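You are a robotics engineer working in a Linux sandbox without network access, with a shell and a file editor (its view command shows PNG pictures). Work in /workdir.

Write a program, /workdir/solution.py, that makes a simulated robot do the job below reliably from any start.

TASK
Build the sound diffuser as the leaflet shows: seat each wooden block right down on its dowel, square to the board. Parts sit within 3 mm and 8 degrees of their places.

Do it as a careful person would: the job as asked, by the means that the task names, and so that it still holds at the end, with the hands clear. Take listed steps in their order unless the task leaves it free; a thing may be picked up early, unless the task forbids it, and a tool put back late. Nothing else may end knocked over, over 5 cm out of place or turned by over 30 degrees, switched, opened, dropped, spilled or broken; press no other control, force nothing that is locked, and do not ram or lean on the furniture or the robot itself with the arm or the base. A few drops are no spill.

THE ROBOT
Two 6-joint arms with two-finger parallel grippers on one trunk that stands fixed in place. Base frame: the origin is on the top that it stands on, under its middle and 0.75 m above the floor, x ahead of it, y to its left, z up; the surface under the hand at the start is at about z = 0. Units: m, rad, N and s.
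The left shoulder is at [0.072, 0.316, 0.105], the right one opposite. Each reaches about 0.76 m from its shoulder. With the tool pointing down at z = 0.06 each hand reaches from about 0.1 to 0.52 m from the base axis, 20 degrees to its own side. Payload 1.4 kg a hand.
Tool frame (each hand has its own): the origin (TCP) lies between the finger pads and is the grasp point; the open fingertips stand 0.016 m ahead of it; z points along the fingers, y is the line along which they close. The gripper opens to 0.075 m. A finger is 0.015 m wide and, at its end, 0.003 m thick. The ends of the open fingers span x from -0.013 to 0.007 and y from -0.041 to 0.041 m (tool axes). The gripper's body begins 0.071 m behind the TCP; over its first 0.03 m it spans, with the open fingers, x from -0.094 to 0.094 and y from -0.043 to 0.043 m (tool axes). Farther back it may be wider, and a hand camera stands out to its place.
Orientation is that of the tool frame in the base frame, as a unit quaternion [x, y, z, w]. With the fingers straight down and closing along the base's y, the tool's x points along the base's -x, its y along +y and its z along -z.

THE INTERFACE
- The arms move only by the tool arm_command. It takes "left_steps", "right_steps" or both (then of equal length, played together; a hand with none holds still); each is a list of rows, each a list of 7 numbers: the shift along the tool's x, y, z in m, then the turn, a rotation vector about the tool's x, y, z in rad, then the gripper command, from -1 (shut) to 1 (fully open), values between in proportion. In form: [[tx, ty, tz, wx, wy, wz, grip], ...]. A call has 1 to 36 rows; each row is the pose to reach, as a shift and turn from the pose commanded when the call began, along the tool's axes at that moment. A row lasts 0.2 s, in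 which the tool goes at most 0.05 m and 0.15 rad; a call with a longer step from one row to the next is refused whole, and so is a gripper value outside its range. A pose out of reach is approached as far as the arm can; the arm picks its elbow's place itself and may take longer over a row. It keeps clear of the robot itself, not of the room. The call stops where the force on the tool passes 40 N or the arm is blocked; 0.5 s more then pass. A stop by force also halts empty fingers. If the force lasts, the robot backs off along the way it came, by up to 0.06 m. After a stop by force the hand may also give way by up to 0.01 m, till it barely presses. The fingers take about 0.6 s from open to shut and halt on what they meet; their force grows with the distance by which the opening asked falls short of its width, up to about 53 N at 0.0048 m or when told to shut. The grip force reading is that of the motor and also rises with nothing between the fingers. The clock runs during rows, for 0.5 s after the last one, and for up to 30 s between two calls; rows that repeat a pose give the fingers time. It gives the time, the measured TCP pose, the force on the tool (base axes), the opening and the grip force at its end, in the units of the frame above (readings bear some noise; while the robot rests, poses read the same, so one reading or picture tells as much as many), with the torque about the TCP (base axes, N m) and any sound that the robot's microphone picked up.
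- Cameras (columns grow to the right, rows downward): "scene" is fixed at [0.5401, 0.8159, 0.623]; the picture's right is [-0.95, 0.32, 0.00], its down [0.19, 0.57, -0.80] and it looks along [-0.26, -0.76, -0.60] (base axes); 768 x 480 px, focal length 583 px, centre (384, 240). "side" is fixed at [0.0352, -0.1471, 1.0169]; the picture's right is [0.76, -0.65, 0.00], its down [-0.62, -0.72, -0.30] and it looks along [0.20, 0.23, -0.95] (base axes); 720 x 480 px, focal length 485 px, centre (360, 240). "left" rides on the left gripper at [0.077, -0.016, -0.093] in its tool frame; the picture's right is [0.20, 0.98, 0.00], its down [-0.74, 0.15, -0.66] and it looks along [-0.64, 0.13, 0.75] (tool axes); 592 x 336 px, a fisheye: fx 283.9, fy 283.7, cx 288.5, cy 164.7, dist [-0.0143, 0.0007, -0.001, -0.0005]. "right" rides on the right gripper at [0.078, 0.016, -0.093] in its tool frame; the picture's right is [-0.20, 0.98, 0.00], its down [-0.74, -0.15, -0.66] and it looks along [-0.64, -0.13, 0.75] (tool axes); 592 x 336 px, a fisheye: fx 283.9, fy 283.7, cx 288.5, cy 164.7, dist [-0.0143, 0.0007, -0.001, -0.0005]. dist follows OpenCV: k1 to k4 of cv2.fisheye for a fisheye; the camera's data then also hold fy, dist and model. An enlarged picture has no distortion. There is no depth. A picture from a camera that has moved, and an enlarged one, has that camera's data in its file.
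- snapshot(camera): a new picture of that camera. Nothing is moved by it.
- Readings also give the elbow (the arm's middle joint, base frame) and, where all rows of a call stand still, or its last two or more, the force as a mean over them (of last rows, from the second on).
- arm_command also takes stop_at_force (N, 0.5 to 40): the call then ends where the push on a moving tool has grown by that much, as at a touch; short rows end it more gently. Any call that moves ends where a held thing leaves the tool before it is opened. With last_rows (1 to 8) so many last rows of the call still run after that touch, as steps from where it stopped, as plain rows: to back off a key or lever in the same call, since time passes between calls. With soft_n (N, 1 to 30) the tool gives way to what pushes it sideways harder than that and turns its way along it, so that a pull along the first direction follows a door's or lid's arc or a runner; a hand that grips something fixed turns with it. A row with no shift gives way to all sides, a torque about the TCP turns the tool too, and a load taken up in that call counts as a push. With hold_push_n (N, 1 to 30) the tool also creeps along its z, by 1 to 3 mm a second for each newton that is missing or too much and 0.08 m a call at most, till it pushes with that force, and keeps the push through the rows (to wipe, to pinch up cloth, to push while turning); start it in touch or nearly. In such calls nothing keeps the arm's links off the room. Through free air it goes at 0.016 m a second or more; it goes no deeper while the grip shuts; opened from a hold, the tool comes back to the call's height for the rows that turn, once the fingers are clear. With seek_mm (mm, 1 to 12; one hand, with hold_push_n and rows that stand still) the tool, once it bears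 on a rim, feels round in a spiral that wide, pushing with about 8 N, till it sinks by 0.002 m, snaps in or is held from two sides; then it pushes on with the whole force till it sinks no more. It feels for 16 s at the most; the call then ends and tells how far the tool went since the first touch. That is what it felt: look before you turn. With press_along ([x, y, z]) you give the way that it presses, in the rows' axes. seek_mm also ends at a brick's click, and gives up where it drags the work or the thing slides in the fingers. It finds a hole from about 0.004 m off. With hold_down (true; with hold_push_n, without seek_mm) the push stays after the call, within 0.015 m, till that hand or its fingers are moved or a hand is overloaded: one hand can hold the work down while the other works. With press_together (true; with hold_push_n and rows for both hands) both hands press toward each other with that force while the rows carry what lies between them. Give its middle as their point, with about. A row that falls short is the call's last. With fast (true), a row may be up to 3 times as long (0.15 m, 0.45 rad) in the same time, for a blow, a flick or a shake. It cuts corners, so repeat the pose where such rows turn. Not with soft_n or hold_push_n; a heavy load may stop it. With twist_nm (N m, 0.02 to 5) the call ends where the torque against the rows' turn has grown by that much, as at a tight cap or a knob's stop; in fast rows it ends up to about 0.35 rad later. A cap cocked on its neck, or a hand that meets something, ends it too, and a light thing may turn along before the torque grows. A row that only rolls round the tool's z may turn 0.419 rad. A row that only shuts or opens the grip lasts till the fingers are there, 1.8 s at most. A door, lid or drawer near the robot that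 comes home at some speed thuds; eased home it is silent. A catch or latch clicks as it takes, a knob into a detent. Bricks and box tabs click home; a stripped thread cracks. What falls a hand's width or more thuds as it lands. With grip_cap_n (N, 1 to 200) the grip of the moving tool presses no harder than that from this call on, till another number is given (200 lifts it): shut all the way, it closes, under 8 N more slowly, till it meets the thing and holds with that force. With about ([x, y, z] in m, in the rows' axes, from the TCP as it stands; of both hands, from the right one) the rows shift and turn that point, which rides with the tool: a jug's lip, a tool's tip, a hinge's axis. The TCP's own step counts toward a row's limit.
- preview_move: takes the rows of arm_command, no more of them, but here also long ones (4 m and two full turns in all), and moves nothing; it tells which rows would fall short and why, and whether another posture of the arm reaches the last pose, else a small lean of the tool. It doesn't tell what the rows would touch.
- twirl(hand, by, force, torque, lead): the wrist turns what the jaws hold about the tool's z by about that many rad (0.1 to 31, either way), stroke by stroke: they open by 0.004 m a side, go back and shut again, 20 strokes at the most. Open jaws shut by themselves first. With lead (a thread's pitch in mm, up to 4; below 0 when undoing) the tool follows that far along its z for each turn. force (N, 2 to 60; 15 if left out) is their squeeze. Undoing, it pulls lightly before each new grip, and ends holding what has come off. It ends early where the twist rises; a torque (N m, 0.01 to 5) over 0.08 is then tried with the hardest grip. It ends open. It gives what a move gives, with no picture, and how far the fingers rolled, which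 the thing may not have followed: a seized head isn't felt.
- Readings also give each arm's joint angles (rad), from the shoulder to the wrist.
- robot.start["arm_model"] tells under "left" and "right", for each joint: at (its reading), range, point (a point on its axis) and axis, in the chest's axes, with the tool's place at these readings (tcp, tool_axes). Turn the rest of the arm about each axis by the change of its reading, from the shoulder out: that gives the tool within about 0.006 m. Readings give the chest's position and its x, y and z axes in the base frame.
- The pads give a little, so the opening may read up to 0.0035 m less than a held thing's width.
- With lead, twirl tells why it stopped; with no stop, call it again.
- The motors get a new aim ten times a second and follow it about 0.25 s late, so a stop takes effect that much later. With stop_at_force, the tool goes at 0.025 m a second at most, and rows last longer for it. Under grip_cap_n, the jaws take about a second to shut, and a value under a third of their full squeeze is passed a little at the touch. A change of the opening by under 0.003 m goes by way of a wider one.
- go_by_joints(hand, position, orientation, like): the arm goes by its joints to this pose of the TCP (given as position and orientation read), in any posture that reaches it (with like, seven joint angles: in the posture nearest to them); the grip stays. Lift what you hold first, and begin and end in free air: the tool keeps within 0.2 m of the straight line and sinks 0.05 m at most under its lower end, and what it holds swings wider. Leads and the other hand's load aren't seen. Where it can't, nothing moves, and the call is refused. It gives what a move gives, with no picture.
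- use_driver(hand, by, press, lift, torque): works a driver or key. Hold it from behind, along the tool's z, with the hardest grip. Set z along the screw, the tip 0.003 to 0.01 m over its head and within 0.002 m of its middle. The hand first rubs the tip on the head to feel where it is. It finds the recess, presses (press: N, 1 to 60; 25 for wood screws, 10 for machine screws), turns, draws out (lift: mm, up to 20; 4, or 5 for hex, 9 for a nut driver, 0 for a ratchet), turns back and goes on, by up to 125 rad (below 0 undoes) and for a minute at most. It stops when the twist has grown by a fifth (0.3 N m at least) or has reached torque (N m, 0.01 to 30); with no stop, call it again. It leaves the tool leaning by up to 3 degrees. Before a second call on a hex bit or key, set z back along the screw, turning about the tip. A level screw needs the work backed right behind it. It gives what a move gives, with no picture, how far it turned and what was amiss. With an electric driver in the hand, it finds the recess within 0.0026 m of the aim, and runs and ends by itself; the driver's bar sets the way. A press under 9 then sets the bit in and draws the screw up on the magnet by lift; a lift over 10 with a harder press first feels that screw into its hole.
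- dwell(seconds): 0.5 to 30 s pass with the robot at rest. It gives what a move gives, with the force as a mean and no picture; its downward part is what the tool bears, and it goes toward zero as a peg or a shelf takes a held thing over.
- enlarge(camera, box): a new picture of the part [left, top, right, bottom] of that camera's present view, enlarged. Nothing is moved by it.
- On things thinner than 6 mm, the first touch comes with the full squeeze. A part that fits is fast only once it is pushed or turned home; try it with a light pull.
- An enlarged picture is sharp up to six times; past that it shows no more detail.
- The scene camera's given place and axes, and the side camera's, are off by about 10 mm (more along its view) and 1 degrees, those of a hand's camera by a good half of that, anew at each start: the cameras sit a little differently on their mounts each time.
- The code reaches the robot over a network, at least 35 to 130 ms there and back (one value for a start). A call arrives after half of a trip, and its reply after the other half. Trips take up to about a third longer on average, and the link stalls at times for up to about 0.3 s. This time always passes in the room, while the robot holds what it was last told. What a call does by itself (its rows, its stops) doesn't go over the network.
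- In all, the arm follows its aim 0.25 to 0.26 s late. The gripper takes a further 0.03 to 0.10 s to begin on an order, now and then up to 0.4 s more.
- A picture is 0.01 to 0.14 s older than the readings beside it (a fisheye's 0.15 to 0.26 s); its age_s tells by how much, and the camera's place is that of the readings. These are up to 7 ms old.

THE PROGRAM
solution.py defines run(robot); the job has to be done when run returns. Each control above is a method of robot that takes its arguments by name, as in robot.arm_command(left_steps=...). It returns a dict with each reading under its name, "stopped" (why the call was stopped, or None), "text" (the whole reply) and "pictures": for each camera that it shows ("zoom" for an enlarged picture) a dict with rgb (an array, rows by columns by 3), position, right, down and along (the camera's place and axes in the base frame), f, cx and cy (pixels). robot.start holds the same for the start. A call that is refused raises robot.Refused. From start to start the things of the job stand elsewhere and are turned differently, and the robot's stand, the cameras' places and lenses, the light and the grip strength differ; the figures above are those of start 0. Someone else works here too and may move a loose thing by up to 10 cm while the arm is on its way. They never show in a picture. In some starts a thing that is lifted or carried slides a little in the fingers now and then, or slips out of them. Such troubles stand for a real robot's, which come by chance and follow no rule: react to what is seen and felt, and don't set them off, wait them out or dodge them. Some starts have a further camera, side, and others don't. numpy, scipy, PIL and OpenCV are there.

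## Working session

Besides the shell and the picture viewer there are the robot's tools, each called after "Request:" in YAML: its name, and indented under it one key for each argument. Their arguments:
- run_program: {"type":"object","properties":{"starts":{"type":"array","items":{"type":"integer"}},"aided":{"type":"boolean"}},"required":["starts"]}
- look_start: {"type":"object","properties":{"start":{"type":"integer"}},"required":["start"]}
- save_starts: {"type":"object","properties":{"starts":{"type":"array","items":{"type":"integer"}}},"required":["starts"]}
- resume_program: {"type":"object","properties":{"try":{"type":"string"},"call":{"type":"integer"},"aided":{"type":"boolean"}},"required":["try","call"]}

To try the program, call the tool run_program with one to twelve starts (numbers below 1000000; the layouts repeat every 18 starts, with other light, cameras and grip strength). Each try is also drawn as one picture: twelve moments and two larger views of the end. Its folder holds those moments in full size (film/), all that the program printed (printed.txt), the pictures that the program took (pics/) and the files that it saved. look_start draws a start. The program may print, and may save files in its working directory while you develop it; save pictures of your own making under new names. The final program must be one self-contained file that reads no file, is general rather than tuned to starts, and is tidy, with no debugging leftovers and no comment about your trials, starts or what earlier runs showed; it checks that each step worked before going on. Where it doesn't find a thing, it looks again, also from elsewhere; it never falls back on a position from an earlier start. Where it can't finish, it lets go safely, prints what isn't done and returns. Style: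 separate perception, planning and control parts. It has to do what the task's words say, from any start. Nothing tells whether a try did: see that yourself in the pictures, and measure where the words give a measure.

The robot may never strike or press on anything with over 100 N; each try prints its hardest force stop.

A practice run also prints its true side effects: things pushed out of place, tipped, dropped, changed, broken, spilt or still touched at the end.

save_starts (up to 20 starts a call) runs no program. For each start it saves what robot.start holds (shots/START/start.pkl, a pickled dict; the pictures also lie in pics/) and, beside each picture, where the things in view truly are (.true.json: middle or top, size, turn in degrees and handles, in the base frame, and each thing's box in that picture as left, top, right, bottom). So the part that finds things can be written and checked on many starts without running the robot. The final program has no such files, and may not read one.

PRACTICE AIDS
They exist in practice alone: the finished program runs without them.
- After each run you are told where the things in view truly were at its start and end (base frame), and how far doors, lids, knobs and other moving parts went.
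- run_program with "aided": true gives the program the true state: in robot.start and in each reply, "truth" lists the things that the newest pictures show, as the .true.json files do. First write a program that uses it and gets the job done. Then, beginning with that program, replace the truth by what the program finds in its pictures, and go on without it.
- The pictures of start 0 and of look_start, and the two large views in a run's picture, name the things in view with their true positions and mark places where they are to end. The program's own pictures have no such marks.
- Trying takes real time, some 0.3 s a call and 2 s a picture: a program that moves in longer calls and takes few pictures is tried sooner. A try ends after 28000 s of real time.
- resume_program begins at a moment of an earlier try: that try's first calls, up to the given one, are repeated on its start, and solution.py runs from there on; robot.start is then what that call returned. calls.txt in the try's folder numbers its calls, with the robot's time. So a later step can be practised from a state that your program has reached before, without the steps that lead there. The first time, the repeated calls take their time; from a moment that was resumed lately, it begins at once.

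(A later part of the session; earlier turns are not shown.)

Request:
run_program:
  starts: [40,33,31,35]
  aided: true

```text
start 40: the program ran to its end; ended at 1691 s after 769 calls; force stops 0; side effects: none; picture: runs/026_start40/film.png
truly, at the start (base frame, m): short wooden block middle [0.081, -0.089, 0.015], turned 59.0 degrees; short wooden block middle [0.225, 0.313, 0.015], turned -103.0 degrees; short wooden block middle [0.159, 0.213, 0.015], turned -93.0 degrees; medium wooden block middle [0.324, -0.084, 0.028], turned -107.0 degrees; medium wooden block middle [0.406, 0.422, 0.028], turned -44.0 degrees; medium wooden block middle [0.394, -0.169, 0.028], turned -106.0 degrees; long wooden block middle [0.183, -0.04, 0.04], turned 28.0 degrees; long wooden block middle [0.415, 0.238, 0.04], turned -97.0 degrees; long wooden block middle [0.323, -0.219, 0.04], turned -116.0 degrees; long wooden block middle [0.225, 0.164, 0.04], turned -116.0 degrees; longest wooden block middle [0.493, 0.257, 0.053], turned -87.0 degrees; longest wooden block middle [0.342, 0.351, 0.053], turned -65.0 degrees; longest wooden block middle [0.424, -0.095, 0.053], turned -71.0 degrees; body sleeve middle [0.45, -0.295, 0.032], turned -90.0 degrees; head grille middle [0.41, -0.385, 0.035], turned -90.0 degrees; trim ring middle [0.31, -0.295, 0.005], turned -90.0 degrees
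truly, at the end (base frame, m): short wooden block middle [0.391, 0.1, 0.033], turned -90.0 degrees; short wooden block middle [0.349, 0.059, 0.033], turned 90.0 degrees; short wooden block middle [0.308, 0.142, 0.033], turned 0.0 degrees; medium wooden block middle [0.323, -0.085, 0.028], turned -105.0 degrees; medium wooden block middle [0.406, 0.422, 0.028], turned -44.0 degrees; medium wooden block middle [0.394, -0.169, 0.028], turned -106.0 degrees; long wooden block middle [0.183, -0.04, 0.04], turned 28.0 degrees; long wooden block middle [0.415, 0.238, 0.04], turned -97.0 degrees; long wooden block middle [0.323, -0.219, 0.04], turned -116.0 degrees; long wooden block middle [0.222, -0.137, 0.04], turned -91.0 degrees; longest wooden block middle [0.493, 0.257, 0.053], turned -87.0 degrees; longest wooden block middle [0.342, 0.351, 0.053], turned -65.0 degrees; longest wooden block middle [0.424, -0.095, 0.053], turned -71.0 degrees; transformer can middle [0.28, -0.385, 0.015], turned -90.0 degrees; trim ring middle [0.31, -0.295, 0.005], turned -90.0 degrees; microphone chassis on its stand middle [0.38, -0.52, 0.056], turned -90.0 degrees
69 injected drop
132 injected drop
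265 injected drop
320 injected drop
385 injected drop
444 injected drop
629 the short block did not get down to the table
646 the short block did not get down to the table
659 the short block did not get down to the table
697 the short block is not where it was
769 All thirteen blocks are seated.

start 33: the program ran to its end; ended at 1111 s after 535 calls; force stops 0; side effects: none; picture: runs/026_start33/film.png
truly, at the start (base frame, m): short wooden block middle [0.242, -0.391, 0.015], turned -155.0 degrees; short wooden block middle [0.128, 0.088, 0.015], turned -49.0 degrees; short wooden block middle [0.286, 0.055, 0.015], turned -107.0 degrees; medium wooden block middle [0.296, -0.282, 0.028], turned -86.0 degrees; medium wooden block middle [0.319, 0.257, 0.028], turned -59.0 degrees; medium wooden block middle [0.35, -0.422, 0.028], turned -70.0 degrees; long wooden block middle [0.206, -0.232, 0.04], turned 13.0 degrees; long wooden block middle [0.403, 0.067, 0.04], turned -93.0 degrees; long wooden block middle [0.335, -0.352, 0.04], turned -74.0 degrees; long wooden block middle [0.199, -0.024, 0.04], turned -107.0 degrees; longest wooden block middle [0.493, 0.083, 0.053], turned 71.0 degrees; longest wooden block middle [0.422, 0.165, 0.053], turned -118.0 degrees; longest wooden block middle [0.414, -0.287, 0.053], turned 42.0 degrees; diffuser back board middle [0.37, -0.12, 0.017], turned -90.0 degrees; body sleeve middle [0.45, -0.495, 0.032], turned -90.0 degrees; trim ring middle [0.31, -0.495, 0.005], turned -90.0 degrees
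truly, at the end (base frame, m): short wooden block middle [0.349, -0.141, 0.033], turned 90.0 degrees; short wooden block middle [0.308, -0.058, 0.033], turned 90.0 degrees; short wooden block middle [0.391, -0.099, 0.033], turned 90.0 degrees; medium wooden block middle [0.296, -0.282, 0.028], turned -86.0 degrees; medium wooden block middle [0.319, 0.257, 0.028], turned -59.0 degrees; medium wooden block middle [0.35, -0.422, 0.028], turned -70.0 degrees; long wooden block middle [0.206, -0.232, 0.04], turned 13.0 degrees; long wooden block middle [0.403, 0.067, 0.04], turned -93.0 degrees; long wooden block middle [0.335, -0.352, 0.04], turned -74.0 degrees; long wooden block middle [0.199, -0.024, 0.04], turned -107.0 degrees; longest wooden block middle [0.493, 0.083, 0.053], turned 71.0 degrees; longest wooden block middle [0.422, 0.165, 0.053], turned -118.0 degrees; longest wooden block middle [0.414, -0.287, 0.053], turned 42.0 degrees; red tape gun middle [0.164, 0.554, 0.029], turned 10.0 degrees; trim ring middle [0.31, -0.495, 0.005], turned -90.0 degrees; transformer can middle [0.28, -0.585, 0.015], turned -90.0 degrees
truly, parts that move: brown carton right wall turns from 90 (shut) to 0 (open) degrees: 2 at the start, 2 to 2 on the way, 2 at the end; brown carton back bottom flap turns from 90 (shut) to 0 (open) degrees: 0 at the start, 0 to 0 on the way, 0 at the end
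68 injected drop
129 injected drop
213 injected drop
269 injected drop
353 injected drop
411 injected drop
535 All thirteen blocks are seated.

start 31: the program ran to its end; ended at 2609 s after 1296 calls; force stops 0; side effects: none; picture: runs/026_start31/film.png
truly, at the start (base frame, m): short wooden block middle [0.071, -0.161, 0.015], turned 160.0 degrees; short wooden block middle [0.063, 0.145, 0.015], turned -89.0 degrees; short wooden block middle [0.156, 0.113, 0.015], turned -121.0 degrees; medium wooden block middle [0.277, -0.121, 0.028], turned -118.0 degrees; medium wooden block middle [0.263, 0.248, 0.028], turned -86.0 degrees; medium wooden block middle [0.388, -0.193, 0.028], turned -82.0 degrees; long wooden block middle [0.156, -0.143, 0.04], turned 15.0 degrees; long wooden block middle [0.347, 0.206, 0.04], turned -90.0 degrees; long wooden block middle [0.259, -0.252, 0.04], turned -15.0 degrees; long wooden block middle [0.268, 0.186, 0.04], turned -89.0 degrees; longest wooden block middle [0.435, 0.256, 0.053], turned -93.0 degrees; longest wooden block middle [0.305, 0.337, 0.053], turned 177.0 degrees; longest wooden block middle [0.394, -0.129, 0.053], turned -74.0 degrees; body sleeve middle [0.4, -0.345, 0.032], turned -90.0 degrees; head grille middle [0.36, -0.435, 0.035], turned -90.0 degrees; trim ring middle [0.26, -0.345, 0.005], turned -90.0 degrees
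truly, at the end (base frame, m): short wooden block middle [0.258, 0.093, 0.033], turned 0.0 degrees; short wooden block middle [0.3, 0.01, 0.033], turned 0.0 degrees; short wooden block middle [0.341, 0.052, 0.033], turned -180.0 degrees; medium wooden block middle [0.277, -0.121, 0.028], turned -118.0 degrees; medium wooden block middle [0.263, 0.248, 0.028], turned -86.0 degrees; medium wooden block middle [0.388, -0.193, 0.028], turned -82.0 degrees; long wooden block middle [0.156, -0.143, 0.04], turned 15.0 degrees; long wooden block middle [0.347, 0.206, 0.04], turned -90.0 degrees; long wooden block middle [0.259, -0.252, 0.04], turned -15.0 degrees; long wooden block middle [0.268, 0.186, 0.04], turned -89.0 degrees; longest wooden block middle [0.435, 0.256, 0.053], turned -93.0 degrees; longest wooden block middle [0.305, 0.337, 0.053], turned 177.0 degrees; longest wooden block middle [0.394, -0.129, 0.053], turned -74.0 degrees; transformer can middle [0.23, -0.435, 0.015], turned -90.0 degrees; trim ring middle [0.26, -0.345, 0.005], turned -90.0 degrees; head grille middle [0.36, -0.435, 0.035], turned -90.0 degrees
63 the left hand did not get to the short block: out of reach
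72 there is no free way for the right arm
76 the right arm was stopped on its way: out of reach
88 the left hand did not get to the short block: out of reach
106 injected drop
165 injected drop
225 injected drop
286 injected drop
339 injected drop
402 the short block is not where it was
504 the short block is not where it was
564 the short block is not where it was
648 injected drop
711 the left hand did not get to the short block: out of reach
733 the short block met something on its way in
765 the short block met something on its way in
795 the short block met something on its way in
910 the short block does not go onto its dowel
972 the short block does not go onto its dowel
1026 the short block does not go onto its dowel
1100 the short block does not go onto its dowel
1153 the short block does not go onto its dowel
1170 the left hand did not get to the short block: out of reach
1296 All thirteen blocks are seated.

start 35: the program ran to its end; ended at 1002 s after 521 calls; force stops 0; side effects: none; picture: runs/026_start35/film.png
truly, at the start (base frame, m): short wooden block middle [0.35, -0.249, 0.015], turned -86.0 degrees; short wooden block middle [0.262, 0.264, 0.015], turned -44.0 degrees; short wooden block middle [0.159, 0.119, 0.015], turned -112.0 degrees; medium wooden block middle [0.231, -0.188, 0.028], turned -70.0 degrees; medium wooden block middle [0.329, 0.255, 0.028], turned -85.0 degrees; medium wooden block middle [0.449, -0.313, 0.028], turned -73.0 degrees; long wooden block middle [0.137, -0.03, 0.04], turned -95.0 degrees; long wooden block middle [0.424, 0.15, 0.04], turned -75.0 degrees; long wooden block middle [0.28, -0.264, 0.04], turned 87.0 degrees; long wooden block middle [0.351, 0.141, 0.04], turned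 -77.0 degrees; longest wooden block middle [0.495, 0.195, 0.053], turned -102.0 degrees; longest wooden block middle [0.426, 0.216, 0.053], turned -66.0 degrees; longest wooden block middle [0.414, -0.209, 0.053], turned -60.0 degrees; body sleeve middle [0.45, -0.395, 0.032], turned -90.0 degrees; trim ring middle [0.31, -0.395, 0.005], turned -90.0 degrees; head grille middle [0.41, -0.485, 0.035], turned -90.0 degrees
truly, at the end (base frame, m): short wooden block middle [0.349, -0.041, 0.033], turned 0.0 degrees; short wooden block middle [0.391, 0.001, 0.033], turned -180.0 degrees; short wooden block middle [0.308, 0.042, 0.033], turned -90.0 degrees; medium wooden block middle [0.231, -0.188, 0.028], turned -70.0 degrees; medium wooden block middle [0.329, 0.255, 0.028], turned -85.0 degrees; medium wooden block middle [0.449, -0.313, 0.028], turned -73.0 degrees; long wooden block middle [0.137, -0.03, 0.04], turned -95.0 degrees; long wooden block middle [0.424, 0.15, 0.04], turned -75.0 degrees; long wooden block middle [0.173, 0.068, 0.04], turned 0.0 degrees; long wooden block middle [0.351, 0.141, 0.04], turned -77.0 degrees; longest wooden block middle [0.495, 0.195, 0.053], turned -102.0 degrees; longest wooden block middle [0.426, 0.216, 0.053], turned -66.0 degrees; longest wooden block middle [0.414, -0.209, 0.053], turned -60.0 degrees; transformer can middle [0.28, -0.485, 0.015], turned -90.0 degrees; trim ring middle [0.31, -0.395, 0.005], turned -90.0 degrees; red tape gun middle [0.164, 0.654, 0.029], turned 10.0 degrees
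68 injected drop
125 injected drop
179 injected drop
257 injected drop
315 injected drop
374 injected drop
521 All thirteen blocks are seated.
```

```bash
cd /workdir; ls; ls runs | tail -20; wc -l parts/*.py; cat dev/build.sh
```

```text
__pycache__
dev
parts
pics
runs
shots
solution.py
start0
tmp
023_start48
023_start51
023_start52
023_start53
023_start55
023_start56
023_start57
024_start0
025_start38
025_start40
025_start42
025_start45
025_start46
025_start48
025_start52
025_start53
026_start31
026_start33
026_start35
026_start40
    36 parts/00_head.py
   125 parts/10_geometry.py
   153 parts/15_arm_model.py
   348 parts/20_edges.py
   426 parts/30_finding.py
   192 parts/35_room.py
   140 parts/37_eyes.py
   180 parts/40_planning.py
   216 parts/45_choosing.py
   164 parts/50_control.py
   334 parts/60_job.py
  2314 total
#!/bin/bash
# build.sh [final]
cd /workdir
if [ "$1" = final ]; then cat parts/*.py > solution.py; else cat parts/*.py dev/debug.py $1 > solution.py; fi
python3 -m py_compile solution.py && mkdir -p tmp/bak && tar czf tmp/bak/$(date +%d%H%M%S).tgz parts dev && wc -l solution.py
```

```bash
cd /workdir; cat parts/60_job.py
```

```text
# ======================================================================================
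# The job
# ======================================================================================


class Job:
    """Surveys the table, then takes stock and makes one move, round after round, till the blocks are seated."""

    MOST_ROUNDS = 90
    TABLE = table_grid(0.04, (0.06, 0.58, -0.42, 0.56)).reshape(-1, 3) + UP * 0.03

    def __init__(self, robot):
        readings = dict(robot.start)
        self.arms = [Arm(robot, side, readings) for side in SIDES]
        self.arms[0].other, self.arms[1].other = self.arms[::-1]
        self.room = Room()
        self.eyes = Eyes(robot, self.room, self.arms)
        self.chooser = Chooser(self.room, self.arms)
        self.sweeps, self.balks, self.redone = 0, 0, []

    # ---- Getting about

    def space(self, arm):
        return Space(self.room, arm, max(arm.opening, arm.asked_opening), arm.held, arm.grip, (), arm.other.balls())

    def go(self, arm, posture):
        for route in itertools.islice(self.space(arm).routes(arm.angles, posture), 4):
            if arm.can_follow(route):
                return arm.follow(route)
        raise Setback(f"there is no free way for the {arm.side} arm")

    def go_to(self, arm, tool):
        self.go(arm, arm.linkage.solve(arm.calibration.read(tool)))

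    def park(self, arm):
        heading = 0.9 * SIDES[arm.side]
        place = arm.linkage.base + 0.2 * np.array([np.cos(heading), np.sin(heading)])
        rest = arm.linkage.solve(pointing([*place, 0.25], heading, 0.6))
        if norm(arm.angles - rest) > 0.1:
            self.go(arm, rest)

    def tour(self, arm, postures):
        """Visit postures in turn, pausing at each; one that cannot be got to is left out."""
        self.park(arm.other)
        arm.asked_opening = OPEN
        for posture in postures:
            try:
                self.go(arm, posture)
            except Setback as setback:
                print(setback)
            else:
                yield posture

    # ---- Looking round

    def survey(self):
        """Find where the hands' cameras sit, the board and the blocks, from further places if need be."""
        for arm in self.arms:
            arm.asked_opening = OPEN
            outward = unit(np.r_[arm.read[:2, 3] - arm.linkage.base, 0])
            arm.slide(nudged(arm.pose, np.r_[UP * 0.07, np.cross(outward, UP) * 0.45]), pace=0.02)
            self.park(arm)
        parts = self.TABLE, self.TABLE[self.TABLE[:, 1] > -0.08], self.TABLE[self.TABLE[:, 1] < 0.22]
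        fixed_views = [(name, self.eyes.fixed_view(name, part)) for name in self.eyes.fixed for part in parts]
        taken = {arm: [] for arm in self.arms}
        for done in (0, 5, 10):
            for arm in self.arms:
                points = self.TABLE[self.TABLE[:, 1] * SIDES[arm.side] > -0.25]
                postures = viewpoints(self.room, arm, points, done + 5)[done:]
                for _ in self.tour(arm, sorted(postures, key=lambda angles: angles[5])):
                    taken[arm].append((arm.read, self.eyes.hand_view(arm).picture))
                self.park(arm)
            mounts = [find_mount([picture for _, picture in taken[arm]], arm.mount, arm.opening) for arm in self.arms]
            if all(mount is not None for mount in mounts):
                for arm, mount in zip(self.arms, mounts):
                    arm.mount = mount
                hand_views = [(arm, read, arm.view_of(picture, read))
                              for arm in self.arms for read, picture in taken[arm]]
                if self.eyes.take_in([entry for entry in fixed_views if entry[1] is not None], hand_views):
                    return
        raise Setback("the pictures do not show the board and the fingers")

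    def search(self, points, found, count, attempt):
        """Look at some points, with the fixed cameras and with each hand from so many places, which differ
        from one attempt to the next, till `found` says so."""
        self.eyes.glance(points)
        views = []
        for arm in sorted(self.arms, key=lambda arm: norm(arm.linkage.base - points[:, :2].mean(0))):
            if found():
                return
            views.append(self.eyes.look(arm))
            for _ in self.tour(arm, viewpoints(self.room, arm, points, attempt * count)[-count:]):
                views.append(self.eyes.look(arm))
                if found():
                    return
            self.park(arm)
            self.room.seek([view for view in views if view is not None] + self.eyes.glance(points), points)

    def find_lost(self):
        """Search round where each lost block was. One that is not near there counts as missing."""
        for block in self.room.lost():
            for reach in 0.12, 0.2:
                if block.lost and block.searches < 4:
                    round_it = table_grid(reach / 3, (-reach, 1.1 * reach) * 2).reshape(-1, 3)
                    block.searches += 1
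                    self.search(round_it + [*block.pose[:2, 3], 0.02], lambda: not block.lost, 3, block.searches)
            if block.lost and block.cell is None:
                self.room.blocks.remove(block)
            block.lost = False

    def sweep(self):
        """Search the whole table for the missing blocks."""
        self.sweeps += 1
        self.search(self.TABLE, lambda: not self.room.missing(), 4, self.sweeps)

    def inspect(self):
        """Measure the seated blocks anew, from above."""
        tops = np.array([block.top for block in self.room.seated().values()])
        for block in self.room.seated().values():
            block.doubt = doubt([0.0005, 0.0005, 0.001], [0.3, 0.3, 3])
        arm = min(self.arms, key=lambda arm: norm(arm.linkage.base - tops[:, :2].mean(0)))
        for _ in self.tour(arm, viewpoints(self.room, arm, tops, 2)):
            self.eyes.look(arm)

    # ---- Taking and setting down

    def take(self, move):
        """Grip and lift a block. False if it is no longer as it was."""
        arm, block = move.arm, move.block
        planned = block.pose
        self.park(arm.other)
        arm.asked_opening = OPEN
        self.go_to(arm, backed(planned @ move.grip, HOVER))
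        for distance in (0.55 * HOVER, 0.0, None):
            block.loosen(0.003, 4)
            self.eyes.look(arm)
            if block.lost:
                raise Setback(f"the {block.kind} block is not where it was")
            twist = twist_between(planned, block.pose)
            if norm(twist[:3]) > 0.012 or norm(twist[3:]) > 0.15:
                return False
            stopped = distance is not None and arm.slide(backed(block.pose @ move.grip, distance), stop_at_force=15)
            if stopped:
                raise Setback(f"the {arm.side} hand did not get to the {block.kind} block: {stopped}")
        arm.settle(block.pose @ move.grip, 0.0012)
        arm.span = 2 * np.abs(move.grip[:3, 1]) @ block.half
        arm.set_opening(0.0)
        if not arm.grips:
            raise Setback(f"the {arm.side} hand did not get the {block.kind} block")
        self.room.hand_out(block)
        arm.held, arm.grip = block, inverse(block.pose) @ arm.pose
        arm.first_grip = arm.grip = shifted(arm.grip, -arm.grip[:3, 1] * (arm.grip[:3, 1] @ arm.grip[:3, 3]))
        self.eyes.look(arm)
        arm.first_grip = arm.grip
        self.lift(arm)
        return True

    def lift(self, arm):
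        """Raise the held block straight up, to where it has room on all sides if that can be had."""
        tools = shifted(arm.pose, np.outer(np.arange(LIFT, 0.14, 0.01), UP))
        space = self.space(arm)
        angles = space.postures(tools)
        gaps = np.where(arm.linkage.slack(angles) > 0.02, space.clearances(angles)[0], -1)
        arm.slide(tools[np.minimum(gaps, 0.008).argmax()], pace=0.008)

    def line_up(self, arm, pose):
        """Bring the held block's foot to where it is in this pose, until a picture shows it there."""
        foot = -UP * arm.held.length / 2
        for _ in range(3):
            arm.settle(pose @ arm.grip, 0.0007, carry(inverse(arm.grip), foot))
            self.eyes.look(arm)
            if arm.miss(pose @ arm.grip, carry(inverse(arm.grip), foot)) < 0.0009:
                return

    def lower(self, arm, pose, pace):
        """Lower the held block to a pose, or till it meets something. Gives how far above it that leaves it."""
        arm.slide(pose @ arm.grip, pace, stop_at_force=15)
        return (arm.pose @ inverse(arm.grip))[2, 3] - pose[2, 3]

    def seat(self, move):
        arm, goal = move.arm, move.goal
        shifts = way_in(self.room, move.block, move.cell)
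        if shifts is None:
            raise Setback(f"something is in the way of the {move.block.kind} block")
        gate, beside, over = shifts
        self.go_to(arm, shifted(goal, gate) @ arm.grip)
        self.eyes.look(arm)
        arm.settle(shifted(goal, gate) @ arm.grip, 0.003)
        if self.lower(arm, shifted(goal, beside), 0.005) > 0.006:
            raise Setback(f"the {move.block.kind} block met something on its way in")
        for trial in (0, 0), (0, 0), (1, 0), (-1, 0), (0, 1), (0, -1):
            aside = 0.0015 * np.array([*trial, 0])
            self.line_up(arm, shifted(goal, over + aside))
            if over[2] > DOWEL_CLEAR + 0.001:
                if self.lower(arm, shifted(goal, UP * DOWEL_CLEAR + aside), 0.004) > over[2] - DOWEL_CLEAR - 0.008:
                    continue
                over = UP * DOWEL_CLEAR
                self.line_up(arm, shifted(goal, over + aside))
            left = self.lower(arm, shifted(goal, aside - UP * 0.004), 0.002) - 0.004
            if 0.0015 < left < 0.011:
                left = self.lower(arm, shifted(goal, -UP * 0.005), 0.002) - 0.005
            if left < 0.0015:
                return self.let_go(arm, move.cell)
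        raise Setback(f"the {move.block.kind} block does not go onto its dowel")

    def put_down(self, move):
        """Set the held block on the table. After balking at three spots, let it go from as low as it gets."""
        arm, goal = move.arm, move.goal
        self.go_to(arm, shifted(goal, UP * LIFT) @ arm.grip)
        self.eyes.look(arm)
        for start, end, pace in (LIFT, 0.005, 0.005), (0.005, -0.002, 0.002):
            arm.settle(shifted(goal, UP * start) @ arm.grip, 0.002)
            if all(self.lower(arm, shifted(goal, UP * end), pace) > 0.006 for _ in range(2)):
                self.balks += 1
                if self.balks < 4:
                    raise Setback(f"the {move.block.kind} block did not get down to the table")
                break
        self.let_go(arm)

    def let_go(self, arm, cell=None):
        """Open the fingers, back away and look at how the block was left."""
        arm.relax()
        block = arm.held
        block.pose, block.cell = arm.pose @ inverse(arm.grip), cell
        if cell is None:
            block.pose = block.at_rest
            block.loosen(0.005, 6)
        else:
            square = yaw_of(block.pose) - yaw_of(self.room.board.pose)
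            block.pose = self.room.board.seat(cell, block.length) @ upright(np.zeros(3), square)
            block.doubt = doubt([0.0005, 0.0005, 0.001], [0.3, 0.3, 2])
        arm.held, self.balks = None, 0
        self.room.take_back(block)
        arm.set_opening(AJAR)
        arm.slide(backed(arm.pose, 0.7 * HOVER))
        self.eyes.look(arm)

    def carry_out(self, move):
        aim = move.block.pose @ move.grip
        try:
            if self.take(move):
                aim = move.goal @ move.grip
                (self.put_down if move.cell is None else self.seat)(move)
        except Setback:
            if move.arm.held is None or move.arm.grips:
                move.arm.mishaps.append(aim)
            raise

    def free_hand(self, arm):
        """Get a hand empty and clear of things."""
        block = arm.held
        if block is not None and arm.grips:
            self.lift(arm)
            self.eyes.look(arm)
            move = self.chooser.setting_down(arm)
            if move is None:
                raise Setback(f"there is no room to put the {block.kind} block down")
            arm.mishaps.append(move.goal @ move.grip)
            self.put_down(move)
            arm.mishaps.pop()
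            return
        if block is not None:
            block.pose = upright([*(arm.pose @ inverse(arm.grip))[:2, 3], block.length / 2])
            block.lost, block.proven, arm.held = True, False, None
            self.room.take_back(block)
        if arm.asked_opening < AJAR:
            arm.set_opening(AJAR)
        if self.space(arm).clearances(arm.angles[None])[0][0] < 0.012:
            arm.slide(backed(arm.pose, 0.7 * HOVER))

    # ---- The whole

    def take_stock(self):
        """Empty the hands, find what is lost, and count a crooked block as loose if it can be done again."""
        for arm in self.arms:
            self.free_hand(arm)
        self.find_lost()
        if self.room.missing() and not self.sweeps:
            self.sweep()
        for block in self.room.crooked():
            if self.redone.count(block.cell) < 2 and self.chooser.can_take(block):
                self.redone.append(block.cell)
                block.cell = None

    def build(self):
        inspected = False
        for _ in range(self.MOST_ROUNDS):
            try:
                self.take_stock()
                kind = next((kind for kind in LENGTHS if self.room.open_cells(kind)), None)
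                move = kind and self.chooser.next_move(kind)
                if move:
                    inspected = False
                    self.carry_out(move)
                elif kind is None and not inspected:
                    inspected = True
                    self.inspect()
                elif kind and self.room.in_doubt(kind) and self.sweeps < 5:
                    self.room.forget_unproven(kind)
                    self.sweep()
                elif kind and any(arm.patience < min(len(arm.mishaps), 5) for arm in self.arms):
                    for arm in self.arms:
                        arm.patience += 1
                elif kind and not self.chooser.unseats:
                    self.chooser.unseats = True
                else:
                    return
            except Setback as setback:
                print(setback)

    def finish(self):
        """Leave the hands empty and clear, and tell what is not done."""
        for step, arm in itertools.product((self.free_hand, self.free_hand, self.park), self.arms):
            try:
                step(arm)
            except Setback as setback:
                print(setback)
        faults = [f"no {kind} block in row {i + 1}, column {j + 1}"
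                  for kind in LENGTHS for i, j in self.room.open_cells(kind)]
        faults += [f"the {block.kind} block in row {block.cell[0] + 1}, column {block.cell[1] + 1} sits crooked"
                   for block in self.room.crooked()]
        print("Not done: " + "; ".join(faults) + "." if faults else "All thirteen blocks are seated.")


def run(robot):
    job = Job(robot)
    try:
        job.survey()
        job.build()
    except Setback as setback:
        print(setback)
    job.finish()
```

```bash
cd /workdir; cat parts/00_head.py parts/50_control.py parts/45_choosing.py
```

```text
"""Builds the sound diffuser of the leaflet: thirteen wooden blocks, each seated on its dowel.

The parts of this file, in order: what is known beforehand, geometry, the arms as models, perception,
planning, control and the job itself. Lengths are in metres and poses are 4 x 4 matrices. The "room"
frame is the base frame as the cameras see it, tied to the board.
"""
import itertools

import cv2
import numpy as np
from scipy import ndimage
from scipy.linalg import block_diag
from scipy.sparse.csgraph import dijkstra
from scipy.spatial.transform import Rotation

# ======================================================================================
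# The kit and the robot
# ======================================================================================

WIDTH = 0.040
LENGTHS = {"short": 0.030, "medium": 0.055, "long": 0.080, "longest": 0.105}  # the leaflet's order
PLAN = (("long", "medium", "longest", None),  # the leaflet's view from above, red strip at the bottom
        (None, "short", "long", "longest"),
        ("medium", "longest", "short", "long"),
        ("short", "long", None, "medium"))
PITCH = 0.0416
BOARD_SIDE, BOARD_TOP = 0.196, 0.018
DOWEL_RADIUS, DOWEL_TOP, DOWEL_CHAMFER = 0.0048, 0.0337, 0.0012
STRIP = (-0.0953, -0.0868, -0.0503, 0.0503)  # x from, to, y from, to on the board
BEVEL = 0.0006
CELLS = {(i, j): np.array([(1.5 - i) * PITCH, (1.5 - j) * PITCH])
         for i in range(4) for j in range(4) if PLAN[i][j]}

SIDES = {"left": 1.0, "right": -1.0}
FULL_OPENING = 0.075
TIP = 0.016  # how far the fingertips stand ahead of the TCP


# ======================================================================================
# Control: one arm with its gripper and camera
# ======================================================================================


class Setback(Exception):
    """A step did not work; the job takes stock and tries again."""


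class Arm:
    """Moves one arm to poses in the room, as its calibration says that they must be read."""

    ROW_SHIFT, ROW_TURN, CALL_ROWS = 0.035, 0.12, 26
    OUT_OF_REACH = "out of reach"

    def __init__(self, robot, side, readings):
        self.robot, self.side, self.readings = robot, side, readings
        chest = frame_of(readings["chest axes"], readings["chest position"])
        self.linkage = Linkage(readings["arm_model"][side], chest)
        self.calibration = Calibration(self.linkage)
        self.first_picture = readings["pictures"][side]
        self.mount = inverse(self.read) @ View(self.first_picture).given
        self.lookouts = high_postures(self)
        self.asked_opening = FULL_OPENING
        self.other = None
        self.aim = self.read
        self.held = self.grip = self.first_grip = None
        self.span = WIDTH  # the width of what the fingers are to hold
        self.mishaps = []  # poses of the tool that were aimed at when something went wrong
        self.patience = 1.5  # a pose near more mishaps than this is not tried again

    @property
    def read(self):
        rotation = Rotation.from_quat(self.readings[self.side + "_orientation"]).as_matrix()
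        return frame(rotation, self.readings[self.side + "_position"])

    @property
    def angles(self):
        return self.linkage.solve(self.read)

    @property
    def pose(self):
        return self.calibration.true(self.read)

    @property
    def opening(self):
        return self.readings[self.side + "_grip_width"]

    @property
    def grips(self):
        return abs(self.opening - self.span) < 0.004

    @property
    def blank(self):
        """A view of the hand's camera that only tells which parts of it the gripper leaves free."""
        return self.view_of(self.first_picture, self.read)

    def view_of(self, picture, read):
        """The view of a picture that was taken at this reading."""
        view = View(picture)
        view.pose = self.calibration.true(read) @ self.mount
        Fingers(self.opening).mask_in(view, self.mount, 0.0015)
        return view

    def link_balls(self, count):
        """Balls in the room that cover so many of the links: turret, upper arm and forearm."""
        _, joints, axes = self.linkage.forward(self.angles)
        foot, shoulder, elbow, wrist = np.array([[*self.linkage.base, 0.03]]), joints[:, 1], joints[:, 2], joints[:, 3]
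        crook = elbow + 0.055 * unit(np.cross(wrist - elbow, axes[:, 2]))
        links = (foot, shoulder, 2), (shoulder, elbow, 6), (crook, wrist, 6)
        return np.vstack([balls_along(*link, 0.05)[0] for link in links[:count]])

    def balls(self):
        """Balls in the room that cover the whole arm as it stands."""
        gripper = gripper_balls(self.opening, SIDES[self.side])
        gripper[:, :3] = carry(self.pose, gripper[:, :3])
        return np.vstack([gripper, self.link_balls(3)])

    def rows(self, start, poses):
        """A call's rows through these poses, their turns running on past half a circle."""
        steps = inverse(start) @ poses
        turns = turn_of(steps)
        for before, after in zip(turns, turns[1:]):
            if norm(after - before) > np.pi:
                after -= 2 * np.pi * unit(after)
        grip = np.full(len(steps), 2 * self.asked_opening / FULL_OPENING - 1)
        return {self.side + "_steps": np.column_stack([steps[:, :3, 3], turns, grip]).tolist()}

    def can_follow(self, postures):
        """Whether a way through these postures keeps clear of the robot itself, by its own reckoning."""
        lengths = np.r_[0, np.cumsum(np.linalg.norm(np.diff(postures, axis=0), axis=1))]
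        along = np.linspace(0, lengths[-1], 31)[1:]
        poses = self.linkage.forward(np.column_stack([np.interp(along, lengths, joint) for joint in postures.T]))[0]
        try:
            return "would meet" not in self.robot.preview_move(**self.rows(self.read, poses))["text"]
        except self.robot.Refused:
            return True

    def play(self, poses, **options):
        """Send rows through these poses as they are to be read. Gives the reason of a stop, if any."""
        self.aim = self.read
        for some in np.array_split(poses, -(-len(poses) // self.CALL_ROWS)):
            try:
                reply = self.robot.arm_command(**self.rows(self.aim, some), **options)
            except self.robot.Refused as refusal:
                raise Setback(f"a move of the {self.side} arm was refused: {refusal}") from refusal
            self.readings.update(reply)
            stopped = reply["stopped"] or (self.OUT_OF_REACH if self.OUT_OF_REACH in reply["text"] else None)
            self.aim = self.read if stopped else some[-1]
            if self.held is not None and not self.grips:
                raise Setback(f"the {self.held.kind} block left the {self.side} hand")
            if stopped:
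                return stopped
        return None

    def follow(self, postures):
        """Go through postures in free air, easing into and out of each."""
        poses = []
        for start, end in zip(postures, postures[1:]):
            tools = self.linkage.forward(start + np.outer(np.linspace(0, 1, 21), end - start))[0]
            steps = twist_between(tools[:-1], tools[1:]).reshape(-1, 2, 3)
            count = int(1.6 * 20 * (np.linalg.norm(steps, axis=2) / [self.ROW_SHIFT, self.ROW_TURN]).max()) + 2
            shares = (1 - np.cos(np.linspace(0, np.pi, count + 1)[1:])) / 2
            poses += list(self.linkage.forward(start + np.outer(shares, end - start))[0])
        stopped = self.play(np.array(poses + poses[-1:] * 2))
        if stopped:
            raise Setback(f"the {self.side} arm was stopped on its way: {stopped}")

    def slide(self, goal, pace=0.012, **options):
        """Go straight to a pose, `pace` metres a row. Gives the reason of a stop, if any."""
        start = self.pose
        twist = twist_between(start, goal)
        count = int(max(norm(twist[:3]), 0.2 * norm(twist[3:])) / pace) + 1
        poses = self.calibration.read(between(start, goal, np.arange(1, count + 1) / count))
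        return self.play(np.concatenate([poses, poses[[-1, -1]]]), **options)

    def miss(self, goal, point):
        """How far a point of the tool's frame is from where the goal puts it, height counting less
        and every degree of the tool's turn as half a millimetre."""
        pose = self.pose
        shift = (carry(pose, point) - carry(goal, point)) * [1, 1, 0.4]
        return max(norm(shift), 0.03 * norm(twist_between(pose, goal)[3:]))

    def settle(self, goal, within, point=PAD):
        """Take out by the readings what the joints' friction left of the way."""
        for _ in range(5):
            miss = self.miss(goal, point)
            if miss < within:
                return
            stopped = self.slide(between(self.pose, goal, [0.75 if miss < 0.002 else 1.0])[0])
            if stopped == self.OUT_OF_REACH:
                return
            if stopped:
                raise Setback(f"the {self.side} hand met something: {stopped}")

    def relax(self):
        """Take back what was commanded beyond the thing that the tool bears on."""
        self.play(np.array([self.read @ inverse(self.aim) @ self.read]))

    def set_opening(self, opening):
        self.asked_opening = opening
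        self.play(np.array([self.read] * 3))


# ======================================================================================
# Planning: which block goes where next, and in which hand
# ======================================================================================

DETOUR = 5.0  # the strain that is worth setting a block down and gripping it anew
TILT_STRAINS = 0.5 * ((TILTS[:, None] - 0.3) / 0.4) ** 2
MIDDLE = np.array([0.24, 0.0])  # a part of the table that both hands reach well


def gap_to(block, poses, others):
    """The gap between a block at each of these poses and the nearest of some other blocks."""
    points = carry(poses, box_skin(block.half))
    return np.min([box_distance(other.pose, other.half, points).min(1) for other in others]
                  + [np.ones(len(poses))], axis=0)


def way_in(room, block, cell):
    """Three shifts from a seat: a roomy gate, a stop beside the neighbours, and a stop right over it; or None.

    The block comes down a little aside, away from its neighbours, as low as they let it.
    """
    seat = room.board.seat(cell, block.length)
    neighbours = [other for other in room.blocks if other is not block and norm(other.pose[:2, 3] - seat[:2, 3]) < 0.09]
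    if gap_to(block, seat[None], neighbours)[0] < -0.004:
        return None
    rises = np.arange(DOWEL_CLEAR, 0.13, 0.005)
    options = []
    for x, y in itertools.product((-1, 0, 1), repeat=2):
        aside = seat[:3, :3] @ [x, y, 0]
        near, far = (gap_to(block, shifted(seat, np.outer(rises, UP) + size * aside), neighbours)
                     for size in (0.004, 0.012))
        stop = max(np.flatnonzero(near < 0.0045), default=-1) + 1
        roomy = [(k, 0.012) for k in range(stop + 3, len(rises)) if (far[stop:] > 0.0045).all() and far[k] > 0.011]
        roomy += [(k, 0.004) for k in range(stop + 3, len(rises)) if near[k] > 0.011]
        if roomy:
            gate, size = min(roomy)
            options.append((3 * stop + gate + 0.1 * norm(aside), rises[gate] * UP + size * aside,
                            rises[stop] * UP + 0.004 * aside, rises[stop] * UP))
    return min(options, key=lambda option: option[0])[1:] if options else None


class Move:
    """One block taken by one hand and set down again, on a cell of the board or on the table."""

    def __init__(self, strain, arm, block, grip, goal, cell=None):
        self.strain, self.arm, self.block, self.grip, self.goal, self.cell = strain, arm, block, grip, goal, cell


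def easiest(moves):
    return min((move for move in moves if np.isfinite(move.strain)), key=lambda move: move.strain, default=None)


class Chooser:
    """Weighs grips for taking and for setting down. Strains come as arrays by attitude and quarter turn."""

    def __init__(self, room, arms):
        self.room, self.arms = room, arms
        self.unseats = False  # whether seated blocks may be taken off again to get at a fallen one
        self.shunted = []

    def handling(self, arm, tools, *without):
        """The strain of coming to each of these poses, of shutting the fingers there and of lifting a block."""
        wide, shut = (Space(self.room, arm, opening, without=without) for opening in (OPEN, WIDTH))
        stops = ((wide, tools), (wide, backed(tools, HOVER / 2)), (wide, backed(tools, HOVER)),
                 (shut, tools), (shut, shifted(tools, UP * LIFT)))
        strain = np.zeros(tools.shape[:-2])
        for space, stop in stops:
            able = np.isfinite(strain)
            if able.any():
                strain[able] = np.maximum(strain[able], space.strain(stop[able], least=0.002))
        return strain

    def taking(self, arm, block, pose, *without):
        strain = self.handling(arm, pose @ grips_on(block), block, *without)
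        return strain + TILT_STRAINS if block.stands else strain

    def can_take(self, block, onward=(0, 0), without=()):
        """Whether a hand can grip the block in an attitude whose onward strain, given by hand, is finite."""
        return any(np.isfinite(self.taking(arm, block, block.pose, *without).min(1) + strains).any()
                   for arm, strains in zip(self.arms, onward))

    def seating(self, arm, block, cell):
        tools, shifts = self.room.board.seat(cell, block.length) @ grips_on(block), way_in(self.room, block, cell)
        if shifts is None:
            return np.full(tools.shape[:2], np.inf)
        stops = [tools, backed(tools, HOVER / 2)] + [shifted(tools, shift) for shift in shifts]
        return Space(self.room, arm, AJAR, without=(block,)).strain(np.array(stops), wanted=0.009).max(0) + TILT_STRAINS

    @staticmethod
    def join(arm, block, taking, setting, goal, cell=None):
        """The least strained move with one attitude at both ends."""
        total = taking.min(1) + setting.min(1)
        attitude = total.argmin()
        quarter = taking[attitude].argmin()
        goal = goal @ QUARTERS[setting[attitude].argmin() - quarter]
        return Move(total[attitude], arm, block, grips_on(block)[attitude, quarter], goal, cell)

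    def next_move(self, kind):
        """A move that stands a fallen block up, seats one of this kind, or gets one nearer to that; or None."""
        for block in self.room.loose():
            move = None if block.stands else self.righting(block)
            if move is not None:
                return move
        blocks = [block for block in self.room.loose(kind) if block.stands]
        move = self.seating_move(blocks, self.room.open_cells(kind))
        return move or next(filter(None, map(self.making_room, blocks)), None)

    def seating_move(self, blocks, cells):
        """The first move of the easiest way to share these blocks out to these cells; or None."""
        if not blocks:
            return None
        taking = {(arm, block): self.taking(arm, block, block.pose) for arm in self.arms for block in blocks}
        seating = {(arm, cell): self.seating(arm, blocks[0], cell) for arm in self.arms for cell in cells}
        moves = {(block, cell): min((self.join(arm, block, taking[arm, block], seating[arm, cell],
                                               self.room.board.seat(cell, block.length), cell) for arm in self.arms),
                                    key=lambda move: move.strain) for block in blocks for cell in cells}
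        pairs = min((list(zip(blocks, order)) for order in itertools.permutations(cells)),
                    key=lambda pairs: sum(min(moves[pair].strain, 2 * DETOUR) for pair in pairs))
        for block, cell in sorted(pairs, key=lambda pair: (moves[pair].strain > DETOUR, pair[1][0])):
            options = [moves[block, cell]]
            if options[0].strain > DETOUR:
                options += self.relays(block, taking, {arm: seating[arm, cell] for arm in self.arms})
            if easiest(options):
                return easiest(options)
        return None

    def spots(self, block, near, count, room=0.045):
        """Places on the table with so much room round them, a spread of those nearest to a point."""
        places = table_grid(0.02, (0.14, 0.46, -0.45, 0.55)).reshape(-1, 3) + UP * 0.01
        gaps = np.min([box_distance(*box, places) for box in self.room.boxes(block)]
                      + [self.room.vague_distance(places) - 0.015], axis=0)
        worth = 3 * np.minimum(gaps, room + 0.035) - np.linalg.norm(places[:, :2] - near, axis=1)
        worth[gaps < room] = -np.inf
        found = []
        while len(found) < count and np.isfinite(worth.max()):
            found.append(places[worth.argmax(), :2])
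            worth[np.linalg.norm(places[:, :2] - found[-1], axis=1) < 0.05] = -np.inf
        return found

    def standing_poses(self, block, near, count, yaws=(0, np.pi / 4)):
        return [upright([*spot, block.length / 2], yaw) for spot in self.spots(block, near, count) for yaw in yaws]

    def resting_poses(self, block, near):
        """Free poses for the block on the table, standing and lying, turned every way."""
        yaws = np.arange(12) * np.pi / 6
        lying = [upright([*spot, WIDTH / 2], yaw) @ frame(turn([0, np.pi / 2, 0]))
                 for spot in self.spots(block, near, 6, norm(block.half[1:]) + 0.017) for yaw in yaws]
        return np.array(self.standing_poses(block, near, 8, yaws) + lying).reshape(-1, 4, 4)

    def righting(self, block, depth=2):
        """A move that stands a block on the table, lays it so that a hand then can, or makes room for that; or None."""
        grips, rests = grips_on(block), self.resting_poses(block, (MIDDLE + block.pose[:2, 3]) / 2)
        standing = rests[:, 2, 2] > 0.5
        if not standing.any():
            return None
        setting = {arm: np.array([self.handling(arm, rests @ grip, block) for grip in grips[:, 0]])
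                   for arm in self.arms}
        onward = np.min([strain + strain[:, standing].min(1, keepdims=True) for strain in setting.values()],
                        axis=(0, 1))
        onward = np.where(standing, 0, onward + 2.0)
        moves = []
        for arm in self.arms:
            taking = self.taking(arm, block, block.pose)
            total = taking.min(1, keepdims=True) + setting[arm] + onward
            attitude, rest = np.unravel_index(total.argmin(), total.shape)
            quarter = taking[attitude].argmin()
            moves.append(Move(total.min(), arm, block, grips[attitude, quarter], rests[rest] @ QUARTERS[-quarter]))
        return easiest(moves) or self.making_room(block, [(setting[arm] + onward).min(1) for arm in self.arms], depth)

    def setting_down(self, arm):
        """A move that puts the held block on the table as it is gripped, standing if it can be; or None."""
        rests = self.resting_poses(arm.held, (arm.pose[:2, 3] + arm.linkage.base) / 2 + [0.05, 0])
        if not len(rests):
            return None
        goals = (rests[:, None] @ QUARTERS).reshape(-1, 4, 4)
        strains = self.handling(arm, goals @ arm.grip) + DETOUR * (goals[:, 2, 2] < 0.5)
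        strains += np.linalg.norm(goals[:, :2, 3] - arm.pose[:2, 3], axis=1)
        return easiest([Move(strains.min(), arm, arm.held, arm.grip, goals[strains.argmin()])])

    def relays(self, block, taking, seating):
        """Moves to spots on the table from which a hand can then seat the block."""
        moves = []
        for spot in self.standing_poses(block, MIDDLE, 8):
            there = {arm: self.taking(arm, block, spot) for arm in self.arms}
            onward = min((there[arm].min(1) + seating[arm].min(1)).min() for arm in self.arms)
            for arm in self.arms:
                moves.append(self.join(arm, block, taking[arm, block], there[arm], spot))
                moves[-1].strain += onward + 2.0
        return moves

    def making_room(self, block, onward=(0, 0), depth=2):
        """A move that takes away one of the fewest blocks that keep the hands off this one; or None."""
        gaps = {other: norm(other.pose[:2, 3] - block.pose[:2, 3]) for other in self.room.bodies(block)[1:]
                if self.shunted.count(other) < 2 and (other.cell is None or self.unseats)}
        near = [other for other in gaps if gaps[other] < 0.18]
        if depth == 0 or self.can_take(block, onward) or not self.can_take(block, onward, near):
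            return None
        for other in sorted(near, key=lambda other: (other.cell is None, -gaps[other])):
            if self.can_take(block, onward, [each for each in near if each is not other]):
                near.remove(other)
        for other in sorted(near, key=lambda other: -other.top[2]):
            move = self.shunting(other, block) if other.stands else self.righting(other, depth - 1)
            if move is not None:
                self.shunted.append(move.block)
                return move
        return None

    def shunting(self, block, away_from):
        """A move that stands a standing block elsewhere, away from another; or None."""
        spots = [spot for spot in self.standing_poses(block, MIDDLE, 12)
                 if norm(spot[:2, 3] - away_from.pose[:2, 3]) > 0.16]
        taking = {arm: self.taking(arm, block, block.pose) for arm in self.arms}
        return easiest(self.join(arm, block, taking[arm], self.taking(arm, block, spot), spot)
                       for arm in self.arms for spot in spots)
```

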